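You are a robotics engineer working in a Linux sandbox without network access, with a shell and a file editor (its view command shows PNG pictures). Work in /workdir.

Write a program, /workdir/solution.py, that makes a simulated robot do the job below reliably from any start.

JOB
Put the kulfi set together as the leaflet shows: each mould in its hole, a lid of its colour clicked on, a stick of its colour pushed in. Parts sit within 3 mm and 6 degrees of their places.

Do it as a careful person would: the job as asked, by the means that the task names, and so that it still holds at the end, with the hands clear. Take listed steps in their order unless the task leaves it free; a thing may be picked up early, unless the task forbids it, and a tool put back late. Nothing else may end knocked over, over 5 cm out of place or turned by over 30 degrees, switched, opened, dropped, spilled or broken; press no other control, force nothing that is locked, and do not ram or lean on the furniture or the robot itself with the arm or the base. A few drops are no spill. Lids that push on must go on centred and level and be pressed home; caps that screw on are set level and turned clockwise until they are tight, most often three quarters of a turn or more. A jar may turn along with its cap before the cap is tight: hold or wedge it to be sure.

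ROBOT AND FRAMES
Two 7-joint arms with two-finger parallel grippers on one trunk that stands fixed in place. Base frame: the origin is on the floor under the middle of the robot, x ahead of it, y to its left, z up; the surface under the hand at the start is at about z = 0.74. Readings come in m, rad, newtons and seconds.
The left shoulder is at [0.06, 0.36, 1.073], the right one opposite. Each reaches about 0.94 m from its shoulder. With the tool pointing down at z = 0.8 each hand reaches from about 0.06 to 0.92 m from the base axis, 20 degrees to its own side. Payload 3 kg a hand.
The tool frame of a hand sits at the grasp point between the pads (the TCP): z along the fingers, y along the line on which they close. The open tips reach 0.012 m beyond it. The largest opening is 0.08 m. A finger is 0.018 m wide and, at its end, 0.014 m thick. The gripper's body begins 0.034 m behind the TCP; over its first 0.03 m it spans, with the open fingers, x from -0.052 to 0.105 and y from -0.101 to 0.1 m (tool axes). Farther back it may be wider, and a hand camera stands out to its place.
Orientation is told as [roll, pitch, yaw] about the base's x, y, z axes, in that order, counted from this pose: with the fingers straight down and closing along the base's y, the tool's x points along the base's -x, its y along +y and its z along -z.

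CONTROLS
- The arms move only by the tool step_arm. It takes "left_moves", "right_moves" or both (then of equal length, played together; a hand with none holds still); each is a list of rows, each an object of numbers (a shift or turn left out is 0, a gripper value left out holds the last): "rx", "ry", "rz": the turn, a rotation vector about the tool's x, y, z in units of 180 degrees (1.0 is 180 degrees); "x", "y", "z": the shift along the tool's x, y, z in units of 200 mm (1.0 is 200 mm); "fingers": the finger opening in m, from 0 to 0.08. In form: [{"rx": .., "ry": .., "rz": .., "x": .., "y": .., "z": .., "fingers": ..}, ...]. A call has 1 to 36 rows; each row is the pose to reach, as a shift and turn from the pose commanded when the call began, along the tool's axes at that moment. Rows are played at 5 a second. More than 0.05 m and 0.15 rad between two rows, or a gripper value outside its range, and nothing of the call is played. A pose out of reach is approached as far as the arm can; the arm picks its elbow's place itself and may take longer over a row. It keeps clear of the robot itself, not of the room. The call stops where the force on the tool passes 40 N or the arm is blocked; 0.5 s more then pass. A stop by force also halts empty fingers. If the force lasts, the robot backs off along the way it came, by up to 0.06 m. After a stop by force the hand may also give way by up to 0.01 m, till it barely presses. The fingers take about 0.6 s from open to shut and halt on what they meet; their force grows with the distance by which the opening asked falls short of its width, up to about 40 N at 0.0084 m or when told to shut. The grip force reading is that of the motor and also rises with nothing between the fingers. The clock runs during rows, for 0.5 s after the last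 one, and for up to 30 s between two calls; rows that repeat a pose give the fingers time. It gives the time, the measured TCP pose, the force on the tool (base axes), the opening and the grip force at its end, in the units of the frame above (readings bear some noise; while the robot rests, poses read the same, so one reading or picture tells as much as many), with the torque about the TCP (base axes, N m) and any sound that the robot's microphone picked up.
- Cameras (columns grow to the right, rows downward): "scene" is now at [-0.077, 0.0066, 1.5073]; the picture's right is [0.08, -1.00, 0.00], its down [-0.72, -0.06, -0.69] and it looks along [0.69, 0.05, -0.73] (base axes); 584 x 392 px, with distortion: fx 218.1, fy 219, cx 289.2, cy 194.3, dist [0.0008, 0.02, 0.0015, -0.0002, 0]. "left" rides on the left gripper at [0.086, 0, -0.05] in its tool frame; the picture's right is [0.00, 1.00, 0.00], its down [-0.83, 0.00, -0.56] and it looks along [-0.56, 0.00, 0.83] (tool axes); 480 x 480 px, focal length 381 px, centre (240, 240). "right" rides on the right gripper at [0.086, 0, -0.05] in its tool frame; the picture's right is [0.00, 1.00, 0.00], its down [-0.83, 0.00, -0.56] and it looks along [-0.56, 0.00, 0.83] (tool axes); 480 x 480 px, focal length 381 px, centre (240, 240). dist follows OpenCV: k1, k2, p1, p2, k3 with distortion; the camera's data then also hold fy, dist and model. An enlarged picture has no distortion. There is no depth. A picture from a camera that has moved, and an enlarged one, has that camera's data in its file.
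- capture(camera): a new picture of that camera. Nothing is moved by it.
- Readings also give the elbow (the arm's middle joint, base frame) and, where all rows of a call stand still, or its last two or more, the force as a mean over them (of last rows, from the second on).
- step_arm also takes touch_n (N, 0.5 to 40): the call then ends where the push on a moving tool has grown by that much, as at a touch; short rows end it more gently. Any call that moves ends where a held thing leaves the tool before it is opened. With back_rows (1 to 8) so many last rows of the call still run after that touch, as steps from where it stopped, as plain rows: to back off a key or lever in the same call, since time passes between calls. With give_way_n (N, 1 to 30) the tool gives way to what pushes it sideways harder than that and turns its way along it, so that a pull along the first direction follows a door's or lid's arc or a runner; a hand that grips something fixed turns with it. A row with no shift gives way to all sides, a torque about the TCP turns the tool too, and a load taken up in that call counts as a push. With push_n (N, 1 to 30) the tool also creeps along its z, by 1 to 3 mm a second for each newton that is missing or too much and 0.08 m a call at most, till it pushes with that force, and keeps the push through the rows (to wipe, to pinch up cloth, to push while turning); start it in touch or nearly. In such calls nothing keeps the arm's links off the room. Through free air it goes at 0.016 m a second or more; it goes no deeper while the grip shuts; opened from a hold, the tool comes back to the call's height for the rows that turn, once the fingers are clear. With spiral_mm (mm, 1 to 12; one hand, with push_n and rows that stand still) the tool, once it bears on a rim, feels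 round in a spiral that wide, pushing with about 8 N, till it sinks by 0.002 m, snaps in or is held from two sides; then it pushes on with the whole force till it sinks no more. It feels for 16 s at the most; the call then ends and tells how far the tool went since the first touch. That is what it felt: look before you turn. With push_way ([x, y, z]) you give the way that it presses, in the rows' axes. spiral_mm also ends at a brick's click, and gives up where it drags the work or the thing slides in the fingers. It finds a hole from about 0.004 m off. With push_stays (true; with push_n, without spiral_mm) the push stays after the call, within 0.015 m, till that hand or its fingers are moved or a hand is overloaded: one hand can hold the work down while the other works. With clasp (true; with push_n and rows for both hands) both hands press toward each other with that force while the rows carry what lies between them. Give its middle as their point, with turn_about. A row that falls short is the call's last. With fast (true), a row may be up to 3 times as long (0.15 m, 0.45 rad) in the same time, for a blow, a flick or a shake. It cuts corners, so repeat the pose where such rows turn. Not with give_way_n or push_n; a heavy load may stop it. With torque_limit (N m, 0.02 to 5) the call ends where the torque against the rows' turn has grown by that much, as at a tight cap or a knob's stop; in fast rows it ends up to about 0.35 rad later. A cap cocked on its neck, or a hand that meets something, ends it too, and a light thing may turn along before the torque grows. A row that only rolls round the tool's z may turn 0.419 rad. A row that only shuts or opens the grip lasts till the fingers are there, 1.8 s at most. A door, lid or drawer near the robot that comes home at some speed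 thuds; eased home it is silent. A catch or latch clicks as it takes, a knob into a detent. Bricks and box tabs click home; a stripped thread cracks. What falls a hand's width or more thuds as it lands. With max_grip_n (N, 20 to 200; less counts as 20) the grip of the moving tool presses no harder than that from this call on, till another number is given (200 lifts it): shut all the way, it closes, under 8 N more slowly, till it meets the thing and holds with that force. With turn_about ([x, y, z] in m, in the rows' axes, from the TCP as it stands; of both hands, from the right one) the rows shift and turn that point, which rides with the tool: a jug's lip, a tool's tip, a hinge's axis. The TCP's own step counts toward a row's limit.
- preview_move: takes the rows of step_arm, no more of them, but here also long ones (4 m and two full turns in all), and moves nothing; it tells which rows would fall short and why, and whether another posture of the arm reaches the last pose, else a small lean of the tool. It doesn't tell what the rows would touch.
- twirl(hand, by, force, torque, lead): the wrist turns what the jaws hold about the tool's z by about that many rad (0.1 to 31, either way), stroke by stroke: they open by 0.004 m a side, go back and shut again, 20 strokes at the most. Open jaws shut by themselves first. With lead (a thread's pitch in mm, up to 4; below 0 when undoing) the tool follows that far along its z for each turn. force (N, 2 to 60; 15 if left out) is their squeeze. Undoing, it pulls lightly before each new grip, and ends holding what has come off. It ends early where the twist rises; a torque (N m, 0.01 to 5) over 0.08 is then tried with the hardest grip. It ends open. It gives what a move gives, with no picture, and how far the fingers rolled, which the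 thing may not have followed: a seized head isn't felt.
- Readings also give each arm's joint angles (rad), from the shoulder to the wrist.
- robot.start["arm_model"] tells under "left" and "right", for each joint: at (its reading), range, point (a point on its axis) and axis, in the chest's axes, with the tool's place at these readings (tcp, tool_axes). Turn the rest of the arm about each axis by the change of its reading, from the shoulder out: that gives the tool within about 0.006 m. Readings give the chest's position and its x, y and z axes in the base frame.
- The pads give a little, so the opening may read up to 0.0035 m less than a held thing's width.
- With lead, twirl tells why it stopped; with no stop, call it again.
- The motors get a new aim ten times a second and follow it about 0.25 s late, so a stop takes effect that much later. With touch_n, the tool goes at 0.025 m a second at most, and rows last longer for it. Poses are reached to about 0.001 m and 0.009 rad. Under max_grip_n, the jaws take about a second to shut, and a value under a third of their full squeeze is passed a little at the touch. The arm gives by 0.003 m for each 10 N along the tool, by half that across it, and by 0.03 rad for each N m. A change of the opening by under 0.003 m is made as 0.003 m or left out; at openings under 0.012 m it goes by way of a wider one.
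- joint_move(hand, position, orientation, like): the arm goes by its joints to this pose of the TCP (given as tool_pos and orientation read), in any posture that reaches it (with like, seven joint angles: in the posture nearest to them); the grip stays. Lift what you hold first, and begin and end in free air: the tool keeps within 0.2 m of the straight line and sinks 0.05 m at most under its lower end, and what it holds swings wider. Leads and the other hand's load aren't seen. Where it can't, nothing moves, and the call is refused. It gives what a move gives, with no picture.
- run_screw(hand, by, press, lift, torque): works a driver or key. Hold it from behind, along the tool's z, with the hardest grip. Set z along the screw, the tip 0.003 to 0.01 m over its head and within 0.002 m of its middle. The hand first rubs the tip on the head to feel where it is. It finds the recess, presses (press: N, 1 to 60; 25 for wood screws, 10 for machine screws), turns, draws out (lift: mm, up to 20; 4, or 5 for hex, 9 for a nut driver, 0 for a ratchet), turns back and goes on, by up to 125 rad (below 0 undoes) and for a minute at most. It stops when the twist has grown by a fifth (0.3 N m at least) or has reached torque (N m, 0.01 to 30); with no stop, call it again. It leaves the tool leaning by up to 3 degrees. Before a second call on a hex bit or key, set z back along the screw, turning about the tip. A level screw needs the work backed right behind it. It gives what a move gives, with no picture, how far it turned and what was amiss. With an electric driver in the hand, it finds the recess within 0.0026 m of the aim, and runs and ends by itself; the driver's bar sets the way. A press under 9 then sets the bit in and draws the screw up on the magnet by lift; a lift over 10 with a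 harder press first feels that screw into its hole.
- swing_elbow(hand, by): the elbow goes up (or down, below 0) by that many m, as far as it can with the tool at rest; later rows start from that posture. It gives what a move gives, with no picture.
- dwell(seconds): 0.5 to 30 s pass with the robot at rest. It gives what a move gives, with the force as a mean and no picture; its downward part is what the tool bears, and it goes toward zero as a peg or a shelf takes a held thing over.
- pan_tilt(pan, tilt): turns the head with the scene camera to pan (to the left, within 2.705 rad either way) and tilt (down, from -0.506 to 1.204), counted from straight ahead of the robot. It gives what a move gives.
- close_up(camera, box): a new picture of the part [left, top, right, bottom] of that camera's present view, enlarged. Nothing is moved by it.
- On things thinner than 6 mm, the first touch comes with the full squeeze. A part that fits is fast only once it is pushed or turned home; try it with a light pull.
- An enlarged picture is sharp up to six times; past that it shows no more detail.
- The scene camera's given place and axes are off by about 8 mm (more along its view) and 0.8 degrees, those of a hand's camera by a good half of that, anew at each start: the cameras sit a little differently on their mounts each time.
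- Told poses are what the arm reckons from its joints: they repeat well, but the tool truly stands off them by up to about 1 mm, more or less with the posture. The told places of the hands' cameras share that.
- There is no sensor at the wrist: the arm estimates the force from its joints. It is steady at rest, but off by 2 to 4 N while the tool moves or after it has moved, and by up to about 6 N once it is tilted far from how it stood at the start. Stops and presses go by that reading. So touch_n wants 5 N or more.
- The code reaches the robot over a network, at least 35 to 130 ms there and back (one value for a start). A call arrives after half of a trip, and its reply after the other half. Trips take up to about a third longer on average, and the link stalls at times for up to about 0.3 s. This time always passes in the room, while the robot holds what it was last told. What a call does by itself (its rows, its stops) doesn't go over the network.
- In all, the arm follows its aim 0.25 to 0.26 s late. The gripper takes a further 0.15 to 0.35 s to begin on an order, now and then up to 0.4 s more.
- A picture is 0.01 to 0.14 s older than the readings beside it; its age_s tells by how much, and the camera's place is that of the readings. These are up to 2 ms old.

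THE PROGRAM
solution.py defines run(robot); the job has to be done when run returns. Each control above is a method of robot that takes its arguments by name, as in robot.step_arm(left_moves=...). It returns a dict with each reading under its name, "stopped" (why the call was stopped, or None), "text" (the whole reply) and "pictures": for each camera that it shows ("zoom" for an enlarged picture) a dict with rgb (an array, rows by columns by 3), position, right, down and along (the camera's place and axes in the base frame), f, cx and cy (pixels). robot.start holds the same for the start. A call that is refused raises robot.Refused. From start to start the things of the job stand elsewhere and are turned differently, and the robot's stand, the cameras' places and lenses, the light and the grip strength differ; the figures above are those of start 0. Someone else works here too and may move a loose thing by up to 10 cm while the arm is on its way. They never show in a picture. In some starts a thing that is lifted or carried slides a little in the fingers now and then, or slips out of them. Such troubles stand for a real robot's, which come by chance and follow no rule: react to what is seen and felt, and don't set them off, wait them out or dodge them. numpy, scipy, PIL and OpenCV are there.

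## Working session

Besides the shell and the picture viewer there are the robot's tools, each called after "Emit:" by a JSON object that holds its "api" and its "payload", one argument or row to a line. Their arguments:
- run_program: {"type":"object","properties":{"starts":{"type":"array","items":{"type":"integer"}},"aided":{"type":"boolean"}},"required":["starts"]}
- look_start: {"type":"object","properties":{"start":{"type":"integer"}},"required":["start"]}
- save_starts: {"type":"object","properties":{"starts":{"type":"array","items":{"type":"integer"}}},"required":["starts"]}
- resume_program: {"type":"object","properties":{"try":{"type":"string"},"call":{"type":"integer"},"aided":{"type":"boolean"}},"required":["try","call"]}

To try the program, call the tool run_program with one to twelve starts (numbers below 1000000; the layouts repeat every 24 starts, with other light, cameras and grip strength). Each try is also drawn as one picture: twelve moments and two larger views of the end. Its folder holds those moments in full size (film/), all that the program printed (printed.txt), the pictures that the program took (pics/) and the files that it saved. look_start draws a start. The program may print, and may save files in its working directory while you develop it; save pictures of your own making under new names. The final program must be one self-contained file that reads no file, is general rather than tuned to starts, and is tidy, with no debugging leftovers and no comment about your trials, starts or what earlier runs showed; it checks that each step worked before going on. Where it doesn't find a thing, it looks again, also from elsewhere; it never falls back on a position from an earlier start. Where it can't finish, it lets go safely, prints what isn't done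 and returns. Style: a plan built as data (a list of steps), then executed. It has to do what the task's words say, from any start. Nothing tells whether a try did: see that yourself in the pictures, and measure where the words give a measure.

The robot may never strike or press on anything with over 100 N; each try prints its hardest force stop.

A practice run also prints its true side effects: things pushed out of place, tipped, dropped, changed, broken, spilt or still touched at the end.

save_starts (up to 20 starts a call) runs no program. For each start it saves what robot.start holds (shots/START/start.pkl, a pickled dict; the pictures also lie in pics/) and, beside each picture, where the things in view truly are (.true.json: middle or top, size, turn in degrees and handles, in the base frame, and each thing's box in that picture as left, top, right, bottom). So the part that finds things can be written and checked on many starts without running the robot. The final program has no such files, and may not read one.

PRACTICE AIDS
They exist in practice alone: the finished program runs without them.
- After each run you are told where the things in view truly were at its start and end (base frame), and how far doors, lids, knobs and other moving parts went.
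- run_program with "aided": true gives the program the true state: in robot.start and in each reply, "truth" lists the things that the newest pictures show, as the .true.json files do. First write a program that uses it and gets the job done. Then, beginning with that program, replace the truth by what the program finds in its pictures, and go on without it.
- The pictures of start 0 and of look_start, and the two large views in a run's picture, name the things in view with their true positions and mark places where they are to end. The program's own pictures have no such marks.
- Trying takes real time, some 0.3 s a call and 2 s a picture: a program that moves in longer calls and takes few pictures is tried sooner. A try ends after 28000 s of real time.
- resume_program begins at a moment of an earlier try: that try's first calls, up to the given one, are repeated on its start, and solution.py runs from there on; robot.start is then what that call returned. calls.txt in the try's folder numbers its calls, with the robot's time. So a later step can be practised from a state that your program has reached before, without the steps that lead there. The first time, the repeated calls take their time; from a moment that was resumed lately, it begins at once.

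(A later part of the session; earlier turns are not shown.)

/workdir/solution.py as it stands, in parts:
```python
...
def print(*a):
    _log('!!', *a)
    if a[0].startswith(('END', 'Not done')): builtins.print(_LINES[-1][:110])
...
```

```bash
cd /workdir && cp dev/solution_v15.py solution.py && python - <<'EOF'
L=[l.split() for l in open('/workdir/runs/072_start260/calls.txt').read().splitlines()]
t=0;out=[]
for l in L:
    try: n=int(l[0]); c=float(l[1])
    except: print(l); continue
    out.append(f"{n}:{'C' if l[3]=='capture' else l[3][0]}{c-t:.1f}"); t=c
print(' '.join(out[95:]))
EOF
sed -n 286,303p src/e_job.py
```

```text
96:s3.1 97:s3.0 98:C0.1 99:s3.5 100:s1.8 101:s1.0 102:s1.2 103:C0.2 104:s3.9 105:C0.2 106:s2.9 107:C0.1 108:s2.3 109:C0.1 110:s1.7 111:s1.7 112:C0.1 113:s5.1 114:C0.1 115:s2.2 116:s3.0 117:C0.1 118:s3.5 119:s1.8 120:s1.0 121:s1.1 122:C0.1 123:s3.3 124:C0.1 125:s3.0 126:C0.1 127:s2.3 128:C0.1 129:s1.9 130:s1.8 131:C0.2 132:s5.2 133:C0.1 134:s3.7 135:s2.9 136:C0.2 137:s3.5 138:s1.7 139:s1.2 140:s1.1 141:C0.1 142:s5.2 143:s5.5 144:C0.1 145:s3.0 146:C0.1 147:s2.3 148:C0.2 149:s1.9 150:s1.6 151:C0.1 152:s6.2 153:C0.1 154:s3.8 155:s2.9 156:C0.1 157:s3.6 158:s1.8 159:s1.2 160:s1.0 161:C0.2 162:s5.4 163:s3.6 164:C0.1 165:s3.1 166:C0.1 167:s2.4 168:C0.1 169:s1.9 170:s1.6 171:C0.1 172:s6.0 173:C0.1 174:s3.5 175:s3.0 176:C0.1 177:s3.6 178:s1.7 179:s1.5 180:s1.1 181:C0.1 182:s4.2 183:C0.1 184:s3.0 185:C0.2 186:s2.3 187:C0.1 188:s1.8 189:s1.7 190:C0.1 191:s5.9 192:C0.1 193:s3.3 194:s3.0 195:C0.1 196:s3.6 197:s1.7 198:s1.0 199:s1.0 200:C0.2 201:s5.3 202:s4.2 203:C0.1 204:s4.2 205:C0.2 206:s2.4 207:s0.9 208:C0.1 209:s2.0 210:s1.6 211:C0.2 212:s5.9 213:C0.1 214:s3.3 215:s3.0 216:C0.2 217:s2.2 218:s3.6 219:s1.2 220:s1.1 221:C0.1 222:s4.2 223:C0.1 224:s1.1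 225:s4.0 226:C0.1 227:s2.2 228:C0.1 229:s2.0 230:s1.6 231:C0.2 232:s6.1 233:C0.1 234:s3.3 235:s3.0 236:C0.1 237:s2.2 238:s3.7 239:s1.2 240:s1.0 241:C0.1 242:s3.9 243:C0.1 244:s1.2 245:s4.0 246:C0.2 247:s2.1 248:C0.1 249:s1.1 250:s1.9 251:s1.6 252:C0.2 253:s5.9 254:C0.2 255:s3.5 256:s3.0 257:C0.2 258:s2.2 259:s3.6 260:s1.2 261:s1.0 262:C0.2 263:s3.6 264:C0.1 265:s4.2 266:C0.2 267:s2.1 268:C0.1 269:s2.0 270:s1.7 271:C0.1 272:s3.6 273:C0.2 274:s2.6 275:s3.1 276:C0.1 277:s2.0 278:s3.3 279:s1.2 280:s1.1 281:C0.1 282:s2.8 283:C0.1 284:s4.2 285:C0.1 286:s2.1 287:C0.1 288:s1.9 289:s1.6 290:C0.2 291:s4.9 292:C0.1 293:s3.2 294:s3.0 295:C0.2 296:s2.2 297:s3.5 298:s1.0 299:s1.0 300:C0.2 301:s4.0 302:C0.2 303:s4.2 304:C0.1 305:s2.2 306:C0.1 307:s2.0 308:s1.6 309:C0.2 310:s6.2 311:C0.2 312:s3.5 313:s2.9 314:C0.2 315:s2.2 316:s3.8 317:s1.3 318:s1.1 319:C0.1 320:s2.5 321:C0.1 322:s2.7 323:C0.1 324:s2.6 325:C0.1 326:s1.4 327:s1.8 328:C0.1 329:s3.9 330:C0.1 331:s2.6 332:s2.3 333:C0.1 334:s4.2 335:s2.3 336:s1.6 337:s1.1 338:C0.1 339:s5.4 340:s4.2 341:C0.1 342:s2.6 343:C0.1 344:s2.6 345:C0.2 346:s1.4 347:s1.9 348:C0.1 349:s4.2 350:C0.1 351:s2.6 352:s2.5 353:C0.1 354:s4.3 355:s2.2 356:s1.2 357:s1.3 358:C0.1 359:s3.2 360:C0.2 361:s2.6 362:C0.1 363:s2.6 364:C0.1 365:s1.4 366:s1.8 367:C0.1 368:s3.8 369:C0.1 370:s2.7 371:s2.5 372:C0.1 373:s4.3 374:s2.4 375:s1.2 376:s1.1 377:C0.1 378:s3.1 379:C0.1 380:s2.6 381:C0.1 382:s2.6 383:C0.2 384:s1.5 385:s1.9 386:C0.1 387:s4.4 388:C0.1 389:s2.6 390:s2.4 391:C0.1 392:s4.2 393:s2.1 394:s1.6 395:s1.0 396:C0.2 397:s5.7 398:s4.9 399:C0.1 400:s2.6 401:C0.1 402:s2.6 403:C0.2 404:s0.9 405:s1.4 406:s1.9 407:C0.1 408:s3.7 409:C0.1 410:s2.4 411:s2.5 412:C0.1 413:s4.1 414:s2.1 415:s1.5 416:s1.3 417:C0.1 418:s5.3 419:s0.8 420:s4.3 421:C0.1 422:s2.7 423:C0.1 424:s2.6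 425:C0.2 426:s1.3 427:s1.9 428:C0.1 429:s3.6 430:C0.1 431:s2.7 432:s2.4 433:C0.1 434:s4.2 435:s2.1 436:s1.2 437:s1.3 438:C0.1 439:s2.8 440:C0.1 441:s2.9 442:C0.1 443:s2.8 444:C0.1 445:s3.0 446:C0.1 447:s2.4 448:C0.1 449:s3.0 450:C0.1 451:s16.1
        if length((pose.at - hand.pose.at)[:2]) > 0.001:
            hand.lower(pose.at_height(hand.pose.at[2]))
        self.surveyed = False
        hand.fingers(0.0 if grasp.margin > 0 else 2 * SPREAD, GRIP_FORCE[part.kind])
        if not -0.005 < (hand.gap - grasp.width) * np.sign(grasp.margin) < 0.002:
            hand.fingers(grasp.opening())
            raise Moved(f"the fingers did not close on the {part.name}")
        load = hand.pose.to_tool(replace(self.parts.pop(part.key), sunk=0.0, girth=GIRTH[part.kind]))
        load.foot[1] -= load.at(between)[1]
        hand.load, hand.grasp, hand.mishaps = load, grasp, 0
        self.rise(hand)
        hand.measure_load(self.look(hand))

    def release(self, hand):
        part, hand.load = replace(hand.held, girth=1.0), None
        self.parts[part.key] = part
        hand.fingers(hand.grasp.opening(NARROW))
        self.rise(hand)
```

```bash
cd /workdir && cat > solution.py <<'EOF'
def run(robot):
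    s = robot.start
    print(s.get("stopped"), "|", [(k, s[k]) for k in s if k.endswith(("tool_pos", "contact_force", "finger_gap", "orientation"))])
EOF
```

```text
(no output)
```

Emit:
{"api": "resume_program", "payload": {
  "try": "072_start260",
  "call": 206,
  "aided": true
}}

```text
start 260: the program ran to its end; ended at 418 s after 0 calls; force stops 1, the hardest at 40 N; side effects: none; picture: runs/074_start260/film.png
truly, at the start (base frame, m): kulfi stand middle [0.742, 0.069, 0.765], turned 160.0 degrees; red mould middle [0.688, 0.232, 0.78], turned 34.0 degrees; red stick middle [0.548, 0.08, 0.791], turned -95.0 degrees; yellow mould middle [0.655, 0.312, 0.78], turned -161.0 degrees; yellow stick middle [0.559, 0.214, 0.791], turned -95.0 degrees; green mould middle [0.851, 0.351, 0.78], turned 137.0 degrees; green stick middle [0.544, 0.035, 0.791], turned -95.0 degrees; blue mould middle [0.62, 0.46, 0.78], turned 83.0 degrees; blue stick middle [0.552, 0.124, 0.791], turned -95.0 degrees; pink mould middle [0.489, 0.323, 0.78], turned 179.0 degrees; pink stick middle [0.541, -0.01, 0.791], turned -95.0 degrees; purple mould middle [0.459, 0.185, 0.78], turned -148.0 degrees; purple stick middle [0.555, 0.169, 0.791], turned -95.0 degrees; red lid middle [0.834, -0.202, 0.749], turned -151.0 degrees; yellow lid middle [0.81, -0.11, 0.749], turned 137.0 degrees; green lid middle [0.5, -0.199, 0.749], turned 172.0 degrees
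truly, at the end (base frame, m): kulfi stand middle [0.696, 0.024, 0.765], turned 110.0 degrees; red mould middle [0.706, 0.101, 0.788], turned 25.0 degrees; red stick middle [0.548, 0.08, 0.791], turned -95.0 degrees; yellow mould middle [0.73, 0.036, 0.788], turned 179.0 degrees; yellow stick middle [0.559, 0.214, 0.791], turned -95.0 degrees; green mould middle [0.753, -0.031, 0.788], turned 118.0 degrees; green stick middle [0.544, 0.035, 0.791], turned -95.0 degrees; blue mould middle [0.64, 0.077, 0.788], turned 13.0 degrees; blue stick middle [0.552, 0.124, 0.791], turned -95.0 degrees; pink mould middle [0.664, 0.012, 0.788], turned 118.0 degrees; pink stick middle [0.541, -0.01, 0.791], turned -95.0 degrees; purple mould middle [0.687, -0.055, 0.788], turned 152.0 degrees; purple stick middle [0.555, 0.169, 0.791], turned -95.0 degrees; red lid middle [0.834, -0.202, 0.749], turned -151.0 degrees; green lid middle [0.5, -0.199, 0.749], turned 172.0 degrees; pink lid middle [0.647, -0.186, 0.749], turned -62.0 degrees
stopped in row 1 (right hand): the force on the tool passed its limit at 40 N (the readings are from after the stop); the commanded pose is now the measured one | [('left_tool_pos', [0.3591, 0.5508, 1.1193]), ('left_orientation', [-0.004, -0.004, 0.002]), ('left_contact_force', [1.1, 1.3, 0.0]), ('left_finger_gap', 0.0496), ('right_tool_pos', [0.4993, -0.1991, 0.7527]), ('right_orientation', [-0.004, -0.002, 1.223]), ('right_contact_force', [0.8, 0.4, 0.0]), ('right_finger_gap', 0.0642)]
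```

Emit:
{"api": "resume_program", "payload": {
  "try": "072_start260",
  "call": 249,
  "aided": true
}}

```text
start 260: the program ran to its end; ended at 493 s after 0 calls; force stops 1, the hardest at 40 N; side effects: none; picture: runs/075_start260/film.png
truly, at the start (base frame, m): kulfi stand middle [0.742, 0.069, 0.765], turned 160.0 degrees; red mould middle [0.688, 0.232, 0.78], turned 34.0 degrees; red stick middle [0.548, 0.08, 0.791], turned -95.0 degrees; yellow mould middle [0.655, 0.312, 0.78], turned -161.0 degrees; yellow stick middle [0.559, 0.214, 0.791], turned -95.0 degrees; green mould middle [0.851, 0.351, 0.78], turned 137.0 degrees; green stick middle [0.544, 0.035, 0.791], turned -95.0 degrees; blue mould middle [0.62, 0.46, 0.78], turned 83.0 degrees; blue stick middle [0.552, 0.124, 0.791], turned -95.0 degrees; pink mould middle [0.489, 0.323, 0.78], turned 179.0 degrees; pink stick middle [0.541, -0.01, 0.791], turned -95.0 degrees; purple mould middle [0.459, 0.185, 0.78], turned -148.0 degrees; purple stick middle [0.555, 0.169, 0.791], turned -95.0 degrees; red lid middle [0.834, -0.202, 0.749], turned -151.0 degrees; yellow lid middle [0.81, -0.11, 0.749], turned 137.0 degrees; green lid middle [0.5, -0.199, 0.749], turned 172.0 degrees
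truly, at the end (base frame, m): kulfi stand middle [0.697, 0.024, 0.765], turned 110.0 degrees; red mould middle [0.706, 0.101, 0.788], turned 25.0 degrees; red stick middle [0.548, 0.08, 0.791], turned -95.0 degrees; yellow mould middle [0.73, 0.036, 0.788], turned 179.0 degrees; yellow stick middle [0.559, 0.214, 0.791], turned -95.0 degrees; green mould middle [0.753, -0.031, 0.788], turned 119.0 degrees; green stick middle [0.544, 0.035, 0.791], turned -95.0 degrees; blue mould middle [0.641, 0.077, 0.788], turned 13.0 degrees; blue stick middle [0.552, 0.124, 0.791], turned -95.0 degrees; pink mould middle [0.664, 0.012, 0.788], turned 118.0 degrees; pink stick middle [0.541, -0.01, 0.791], turned -95.0 degrees; purple mould middle [0.688, -0.055, 0.788], turned 152.0 degrees; purple stick middle [0.555, 0.169, 0.791], turned -95.0 degrees; red lid middle [0.834, -0.202, 0.749], turned -151.0 degrees; yellow lid middle [0.73, 0.036, 0.829], turned 156.0 degrees; green lid middle [0.753, -0.031, 0.829], turned 174.0 degrees
None | [('left_tool_pos', [0.3589, 0.5511, 1.1192]), ('left_orientation', [-0.004, -0.004, 0.002]), ('left_contact_force', [1.6, 0.2, -0.6]), ('left_finger_gap', 0.0496), ('right_tool_pos', [0.8342, -0.202, 0.7547]), ('right_orientation', [0.002, -0.171, 0.698]), ('right_contact_force', [-2.5, 0.3, 0.8]), ('right_finger_gap', 0.0642)]
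```

```bash
cd /workdir && cp dev/solution_v15.py solution.py
```

```text
(no output)
```

```bash
cd /workdir && sed -n 1,175p src/d_planner.py
```

```text
# ---------------------------------------------------------------- planning grasps

WIDE, NARROW = 0.007, 0.004                  # margins between an open finger and the part
STAND_OPENING = 0.055                        # puts a finger in each of two holes
RUN_UP = 0.012                               # from the fingertips to the stand before they push it
SPREAD = 0.011                               # the opening at which the fingers fill a lid's hollow
NO_GRASP = 8.0                               # more than any grasp costs
TILTS = np.radians(np.arange(-60, 61, 2.5))
YAWS = np.radians(np.arange(0, 360, 10))


def awkwardness(hand, at, yaws, tilts, opening, things):
    """A cost for each pose of the hand: infinite out of reach or in collision, near 0 at ease."""
    axes = tool_axes(yaws, tilts)
    at = np.broadcast_to(at, axes.shape[:-1])
    reach = hand.spare_reach(at, axes)
    roll = np.abs(wrap(yaws - hand.easy_yaw(at)))
    possible = (reach > 0.003) & (roll < ROLL_RANGE - 0.3)
    room = np.zeros(reach.shape)
    if possible.any():
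        tips = at[possible, None] + finger_cloud(opening) @ np.swapaxes(axes[possible], 1, 2)
        room[possible] = np.minimum(hand.room(at[possible], axes[possible], things), clearance(tips, things).min(1))
    cost = (2 * (1 - room / 0.014).clip(0) ** 2 + 2 * (1 - reach / 0.035).clip(0) ** 2
            + 2 * tilts ** 2 + 0.02 * roll ** 2)
    for pose in hand.setbacks:
        unlike = np.sum((axes - pose.axes) ** 2, (-2, -1))
        cost = cost + 0.5 * np.exp(-unlike / 0.3) * (length(at - pose.at) < 0.16)
    return np.where(possible & (room > 0.002), cost, np.inf)


@dataclass
class Grasp:
    hand: Hand
    cost: float
    pose: Pose
    width: float
    load: Thing
    margin: float = WIDE   # below 0, the fingers spread inside the part

    def opening(self, margin=WIDE):
        return self.width + 2 * min(margin, self.margin)


@dataclass
class Transfer:
    """A grasp, and the tool's axes when it has brought the part to the goal."""
    grasp: Grasp
    cost: float
    goal: Thing
    axes: np.ndarray


def grips(part):
    """Where fingers take a part: (point, width, how far beyond the TCP, what the tips stay above, cost)."""
    ground = heights(part)[0]
    tops = TABLE + np.array([0, HEIGHT["rack"] + 0.001, HEIGHT["stand"] + 0.001])
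    ground = next((top for top in tops if abs(top - ground) < 0.005), ground)
    if part.kind == "stick":
        places = [(0.076, 0.0)] if part.level else [(0.076, 0.0), (0.084, 0.5), (0.067, 0.5)]
        return [(part.at(height), 0.013, 0.0, ground, cost) for height, cost in places]
    if part.kind == "mould":
        return [(part.at(0.072), 0.042, 0.0, ground, 0.0) if part.lean < 2.3 else
                (part.at(0.018), 0.031, 0.0, ground, 0.0)]
    if part.lean > FALLEN:
        return [(part.at(0.0055), 0.050, 0.007, ground, 0.0)]
    return [(part.at(0.0085), 0.050, 0.0, ground, 0.0), (part.at(0.015), 0.016, 0.0, ground + 0.010, 1.2)]


def grasps(hand, part, things):
    """For every tilt of the hand, its easiest grasps of the part."""
    tilts = TILTS[::2] if part.lean < FALLEN else TILTS
    if part.level:
        choices = [YAWS]
    else:   # the fingers close across the part's axis
        choices = bearing(part.axis) + np.array([[0], [np.pi]])
    found = []
    for (point, width, depth, ground, extra), yaws in itertools.product(grips(part), choices):
        axes = tool_axes(yaws, tilts[:, None])
        at = point - depth * axes[..., 2]
        lowest = ground + 0.0018 + 0.012 * np.cos(tilts) + 0.009 * np.abs(np.sin(tilts))
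        at[..., 2] = np.maximum(at[..., 2], lowest[:, None])
        for margin, risk in ((WIDE, 0.0), (NARROW, 1.5)):
            costs = awkwardness(hand, at, yaws, tilts[:, None], width + 2 * margin, things) + extra + risk
            for row, column in enumerate(costs.argmin(1)):
                if np.isfinite(costs[row, column]):
                    pose = Pose(at[row, column], axes[row, column])
                    found.append(Grasp(hand, costs[row, column], pose, width, pose.to_tool(part), margin))
            if costs.min() < 1.5:
                break
    return found


def taking_cost(hands, part, things):
    return min((grasp.cost for hand in hands for grasp in grasps(hand, part, things)), default=NO_GRASP)


def touches(hands, part, tips, tilts, things):
    """For every hand and tilt, the easiest pose that has the shut fingertips at the point `tips`."""
    found = []
    for hand, tilt in itertools.product(hands, tilts):
        axes = tool_axes(YAWS, tilt)
        at = tips - axes @ [0.009 * np.sign(round(tilt, 2)), 0, 0.012]
        costs = awkwardness(hand, at, YAWS, tilt, 0.0, things)
        if np.isfinite(costs.min()):
            pose = Pose(at[costs.argmin()], axes[costs.argmin()])
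            found.append(Grasp(hand, costs.min(), pose, 0.0, pose.to_tool(part), 0.0))
    return found


def rough_grasps(hand, lid, things):
    """Those that only get a lid out of a tight place: from within if it is upturned, by its faces if it is on edge."""
    if lid.lean > np.pi - 0.25:
        inside = touches([hand], lid, lid.at(0.006), [0.0], things)
        return [replace(touch, width=SPREAD, margin=-SPREAD / 2) for touch in inside]
    found = []
    edge = lid.at(LID_PLATE / 2) + RADIUS["lid"] * unit(UP - lid.axis * lid.axis[2] + 1e-9)
    yaws = bearing(lid.axis) + np.array([1, -1]) * np.pi / 2
    for depth, yaw in itertools.product((0.012, 0.008, 0.005, 0.003), yaws) if np.sin(lid.lean) > 0.7 else []:
        pose = Pose(edge + UP * (0.012 - depth), tool_axes(yaw))
        cost = awkwardness(hand, pose.at, np.array([yaw]), 0.0, LID_PLATE + 2 * WIDE, things)[0] - 300 * depth
        found += [Grasp(hand, cost, pose, LID_PLATE + 0.002, pose.to_tool(lid))] if np.isfinite(cost) else []
    return found


@dataclass
class Drag:
    """A touch on a part or on the stand, and the shift by which it slides that over the table."""
    touch: Grasp
    cost: float
    shift: np.ndarray


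def best_drag(hands, lid, things):
    """The easiest drag of a lid to where it can be taken, or at least has more room."""
    top = lid.at(HEIGHT["lid"]) if lid.lean < 0.5 else np.r_[lid.middle[:2], heights(lid)[0] + LID_PLATE]
    walls = [thing for thing in things if heights(thing)[1] > top[2]]
    starts = [replace(touch, cost=touch.cost + 60 * length(aside))   # on the boss or, worse, beside it
              for aside in np.vstack([circle(0.004, 0, 4), circle(0.015, -0.004, 6)])
              for touch in touches(hands, lid, top + aside, TILTS[::2], things)]
    starts = sorted(starts, key=lambda touch: touch.cost)[:20]
    found = []
    for yaw, far in itertools.product(YAWS[::2], (0.02, 0.04, 0.07, 0.12)) if starts else []:
        way = np.linspace(0, far, 7)[:, None] * heading(yaw)
        room = clearance(top + way, walls, 0.08)
        if (room[1:] >= np.minimum(room[:-1] + far / 12, RADIUS["lid"] - 0.002)).all() and room[-1] > RADIUS["lid"]:
            costs = [awkwardness(touch.hand, touch.pose.at + way, np.full(7, touch.pose.angles()[0]),
                                 touch.pose.angles()[1], 0.0, things).max(initial=touch.cost) for touch in starts]
            if np.isfinite(min(costs)):
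                taking = taking_cost(hands, leaning(lid.key, top + way[-1], 0), things)
                found.append(Drag(starts[np.argmin(costs)], min(costs) + taking + 3 * far - 20 * room[-1], way[-1]))
    return cheapest(found)


def best_slide(hands, part, things, spots):
    """The easiest drag of a lying mould or stick to where it can be taken: lengthwise, so that it does not roll."""
    height, radius = (0.055, 0.019) if part.kind == "mould" else (0.074, RADIUS["stick"])
    top, ahead = part.at(height) + radius * UP, heading(bearing(part.axis))
    left = np.cross(UP, ahead)
    yaws, tilts, asides = np.reshape(np.meshgrid(bearing(ahead) + YAWS[::3], TILTS[::2], (0, -0.005, 0.005)), (3, -1))
    axes = tool_axes(yaws, tilts)
    at = top + asides[:, None] * left - 0.012 * axes[..., 2]
    slopes = np.abs(axes[..., 2] @ left) * (np.abs(axes[..., 1] @ ahead) > 0.8)   # these squeeze it out sideways
    risks = 4 * slopes + 60 * np.abs(asides)
    starts = [np.argsort(awkwardness(hand, at, yaws, tilts, 0.0, things) + risks)[:60] for hand in hands]
    found = []
    for far, sense, drift in itertools.product((0.04, 0.08, 0.12, 0.16, 0.21, 0.26), (1, -1), (0, -0.012, 0.012)):
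        way = np.linspace(0, 1, 12)[:, None] * (sense * far * ahead + drift * left)
        astray = [length((spots - top - shift)[:, :2]).min() for shift in way[[0, -1]]]
        room = clearance(part.at(HEIGHT[part.kind] * (sense > 0)) + way[1:], things).min()
        if room < radius / 3 or astray[1] > astray[0] + 0.015:
            continue
        taking = taking_cost(hands, replace(part, foot=part.foot + way[-1] - drift / 2 * left), things)
        for hand, some in zip(hands, starts) if taking < NO_GRASP else []:
            costs = risks[some] + np.max([awkwardness(hand, at[some] + shift, yaws[some], tilts[some], 0.0, things)
                                          for shift in way], axis=0)
```

```bash
cd /workdir && sed -n 1,125p src/a_head.py
```

```text
"""Puts the kulfi set together as its leaflet shows.

The hand cameras survey the table, are calibrated on what they see, and read the
leaflet.  The stand is drawn to where both hands reach it well.  Then every mould,
lid and stick is looked at, picked, measured in the fingers, lined up with its seat,
pressed home and checked.  The steps are the list that make_plan() builds.
"""
import contextlib
import itertools
from dataclasses import dataclass, field, replace

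import cv2
import numpy as np
from scipy.spatial.transform import Rotation

# ---------------------------------------------------------------- the things (m)

TABLE = 0.74
UP = np.array([0.0, 0.0, 1.0])
DOWN = np.diag([-1.0, 1.0, -1.0])   # a tool's axes with the fingers straight down

# Hue (degrees) and least saturation, with the table taken as grey.
PAINTS = {"red": (3, 0.50), "yellow": (47, 0.58), "green": (123, 0.36), "blue": (219, 0.42),
          "purple": (272, 0.34), "pink": (337, 0.25), "wood": (27, 0.36)}
COLOURS = [name for name in PAINTS if name != "wood"]
LABEL = {name: i + 1 for i, name in enumerate(PAINTS)}
GREY, UNSEEN = 0, 255

# Each part is a stack of convex pieces, each piece a list of circles (radius, height).
SHAPES = {
    "mould": [[(0.0132, 0.0), (0.01375, 0.0006), (0.0216, 0.0793), (0.0212, 0.080)]],
    "lid": [[(0.0246, 0.0), (0.02493, 0.0003), (0.02493, 0.0106), (0.0241, 0.0114)],
            [(0.00785, 0.0114), (0.00785, 0.0178), (0.0076, 0.018)]],
    "stick": [[(0.0016, 0.0), (0.00287, 0.004), (0.00287, 0.058)],
              [(0.00637, 0.058), (0.00637, 0.089), (0.0055, 0.0912), (0.0034, 0.092)]],
}
HEIGHT = {"mould": 0.080, "lid": 0.018, "stick": 0.092, "stand": 0.050, "rack": 0.040}
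RADIUS = {"mould": 0.021, "lid": 0.025, "stick": 0.0065}
LOOSE_FOOT = {"mould": 0.0, "lid": 0.0, "stick": 0.005}        # over the table; sticks in the rack
SEATED_FOOT = {"mould": 0.008, "lid": 0.080, "stick": 0.040}   # over the table, when home
ENTRY = {"mould": 0.042, "lid": 0.008, "stick": 0.058}         # from meeting its seat to home
MOUTH_RADIUS, HOLLOW_RADIUS = 0.0196, 0.0215                   # of a mould, of a lid
LID_PLATE = 0.0114                                             # the height of a lid without its boss
FALLEN = 0.1                                                   # a part that leans more (rad) is not upright

RACK_HALF = np.array([0.140, 0.028])
STAND_HALF = np.array([0.108, 0.070])
BOXES = {"rack": RACK_HALF, "stand": STAND_HALF}
HOLE_RADIUS = 0.0187
HOLES = np.array([[i * 0.070, j * 0.035] for j in (1, -1) for i in (-1, 0, 1)])

# The leaflet leans back on a prop.  Its extent counts from the middle of its last panel.
LEAFLET_PITCH, LEAFLET_PANEL_Z, LEAFLET_LEAN = 0.0344, 0.043, np.radians(30)
LEAFLET_ACROSS, LEAFLET_UP = (-0.355, 0.085), (-0.05, 0.28)

WORK_AREA = (0.30, 1.06, -0.66, 0.80)   # x from, x to, y from, y to


def turn(vector):
    return Rotation.from_rotvec(vector).as_matrix()


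def unit(vector):
    return vector / np.linalg.norm(vector, axis=-1, keepdims=True)


def heading(angle):
    return np.array([np.cos(angle), np.sin(angle), 0.0])


def wrap(angle):
    return (angle + np.pi) % (2 * np.pi) - np.pi


def bearing(vector):
    return np.arctan2(vector[..., 1], vector[..., 0])


def length(vector):
    return np.linalg.norm(vector, axis=-1)


def angle_between(a, b):
    return float(np.arctan2(length(np.cross(a, b)), a @ b))


def swing(a, b):
    """The least turn that takes the direction a to b."""
    return turn(unit(np.cross(a, b) + [1e-12, 0, 0]) * angle_between(a, b))


class Trouble(Exception):
    """A step did not go as it should; it may be tried again."""


class Moved(Trouble):
    """Something is not where it was; the table has to be looked over."""


@dataclass
class Thing:
    """A part or the stand: the middle of its foot, and its axes (z is its own up)."""
    kind: str
    colour: str
    foot: np.ndarray
    axes: np.ndarray = field(default_factory=lambda: np.eye(3))
    support: float = 0.0   # share of its outline that the pictures bear out
    sunk: float = 0.0      # how much of it is hidden in a hole
    girth: float = 1.0     # the share of its width that a grip leaves it

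    @property
    def key(self):
        return self.kind, self.colour

    @property
    def name(self):
        return f"{self.colour} {self.kind}"

    @property
    def axis(self):
        return self.axes[:, 2]

    @property
    def lean(self):
        return angle_between(self.axis, UP)
```

```bash
cd /workdir && python - <<'EOF'
p='src/d_planner.py'
s=open(p).read()
a='''STAND_OPENING = 0.055                        # puts a finger in each of two holes
'''
b='''UNDER_TIPS = 0.0026                          # between the fingertips and what a part rests on
'''+a
assert s.count(a)==1
s=s.replace(a,b)
a='lowest = ground + 0.0018 + 0.012'
assert s.count(a)==1
s=s.replace(a,'lowest = ground + UNDER_TIPS + 0.012')
open(p,'w').write(s)
EOF
dev/build.sh && cp solution.py dev/solution_v16.py && rm -rf dev/src_v16 && cp -r src dev/src_v16 && diff dev/solution_v15.py solution.py
```

```text
2076 solution.py
1103a1104
> UNDER_TIPS = 0.0026                          # between the fingertips and what a part rests on
1180c1181
<         lowest = ground + 0.0018 + 0.012 * np.cos(tilts) + 0.009 * np.abs(np.sin(tilts))
---
>         lowest = ground + UNDER_TIPS + 0.012 * np.cos(tilts) + 0.009 * np.abs(np.sin(tilts))
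```

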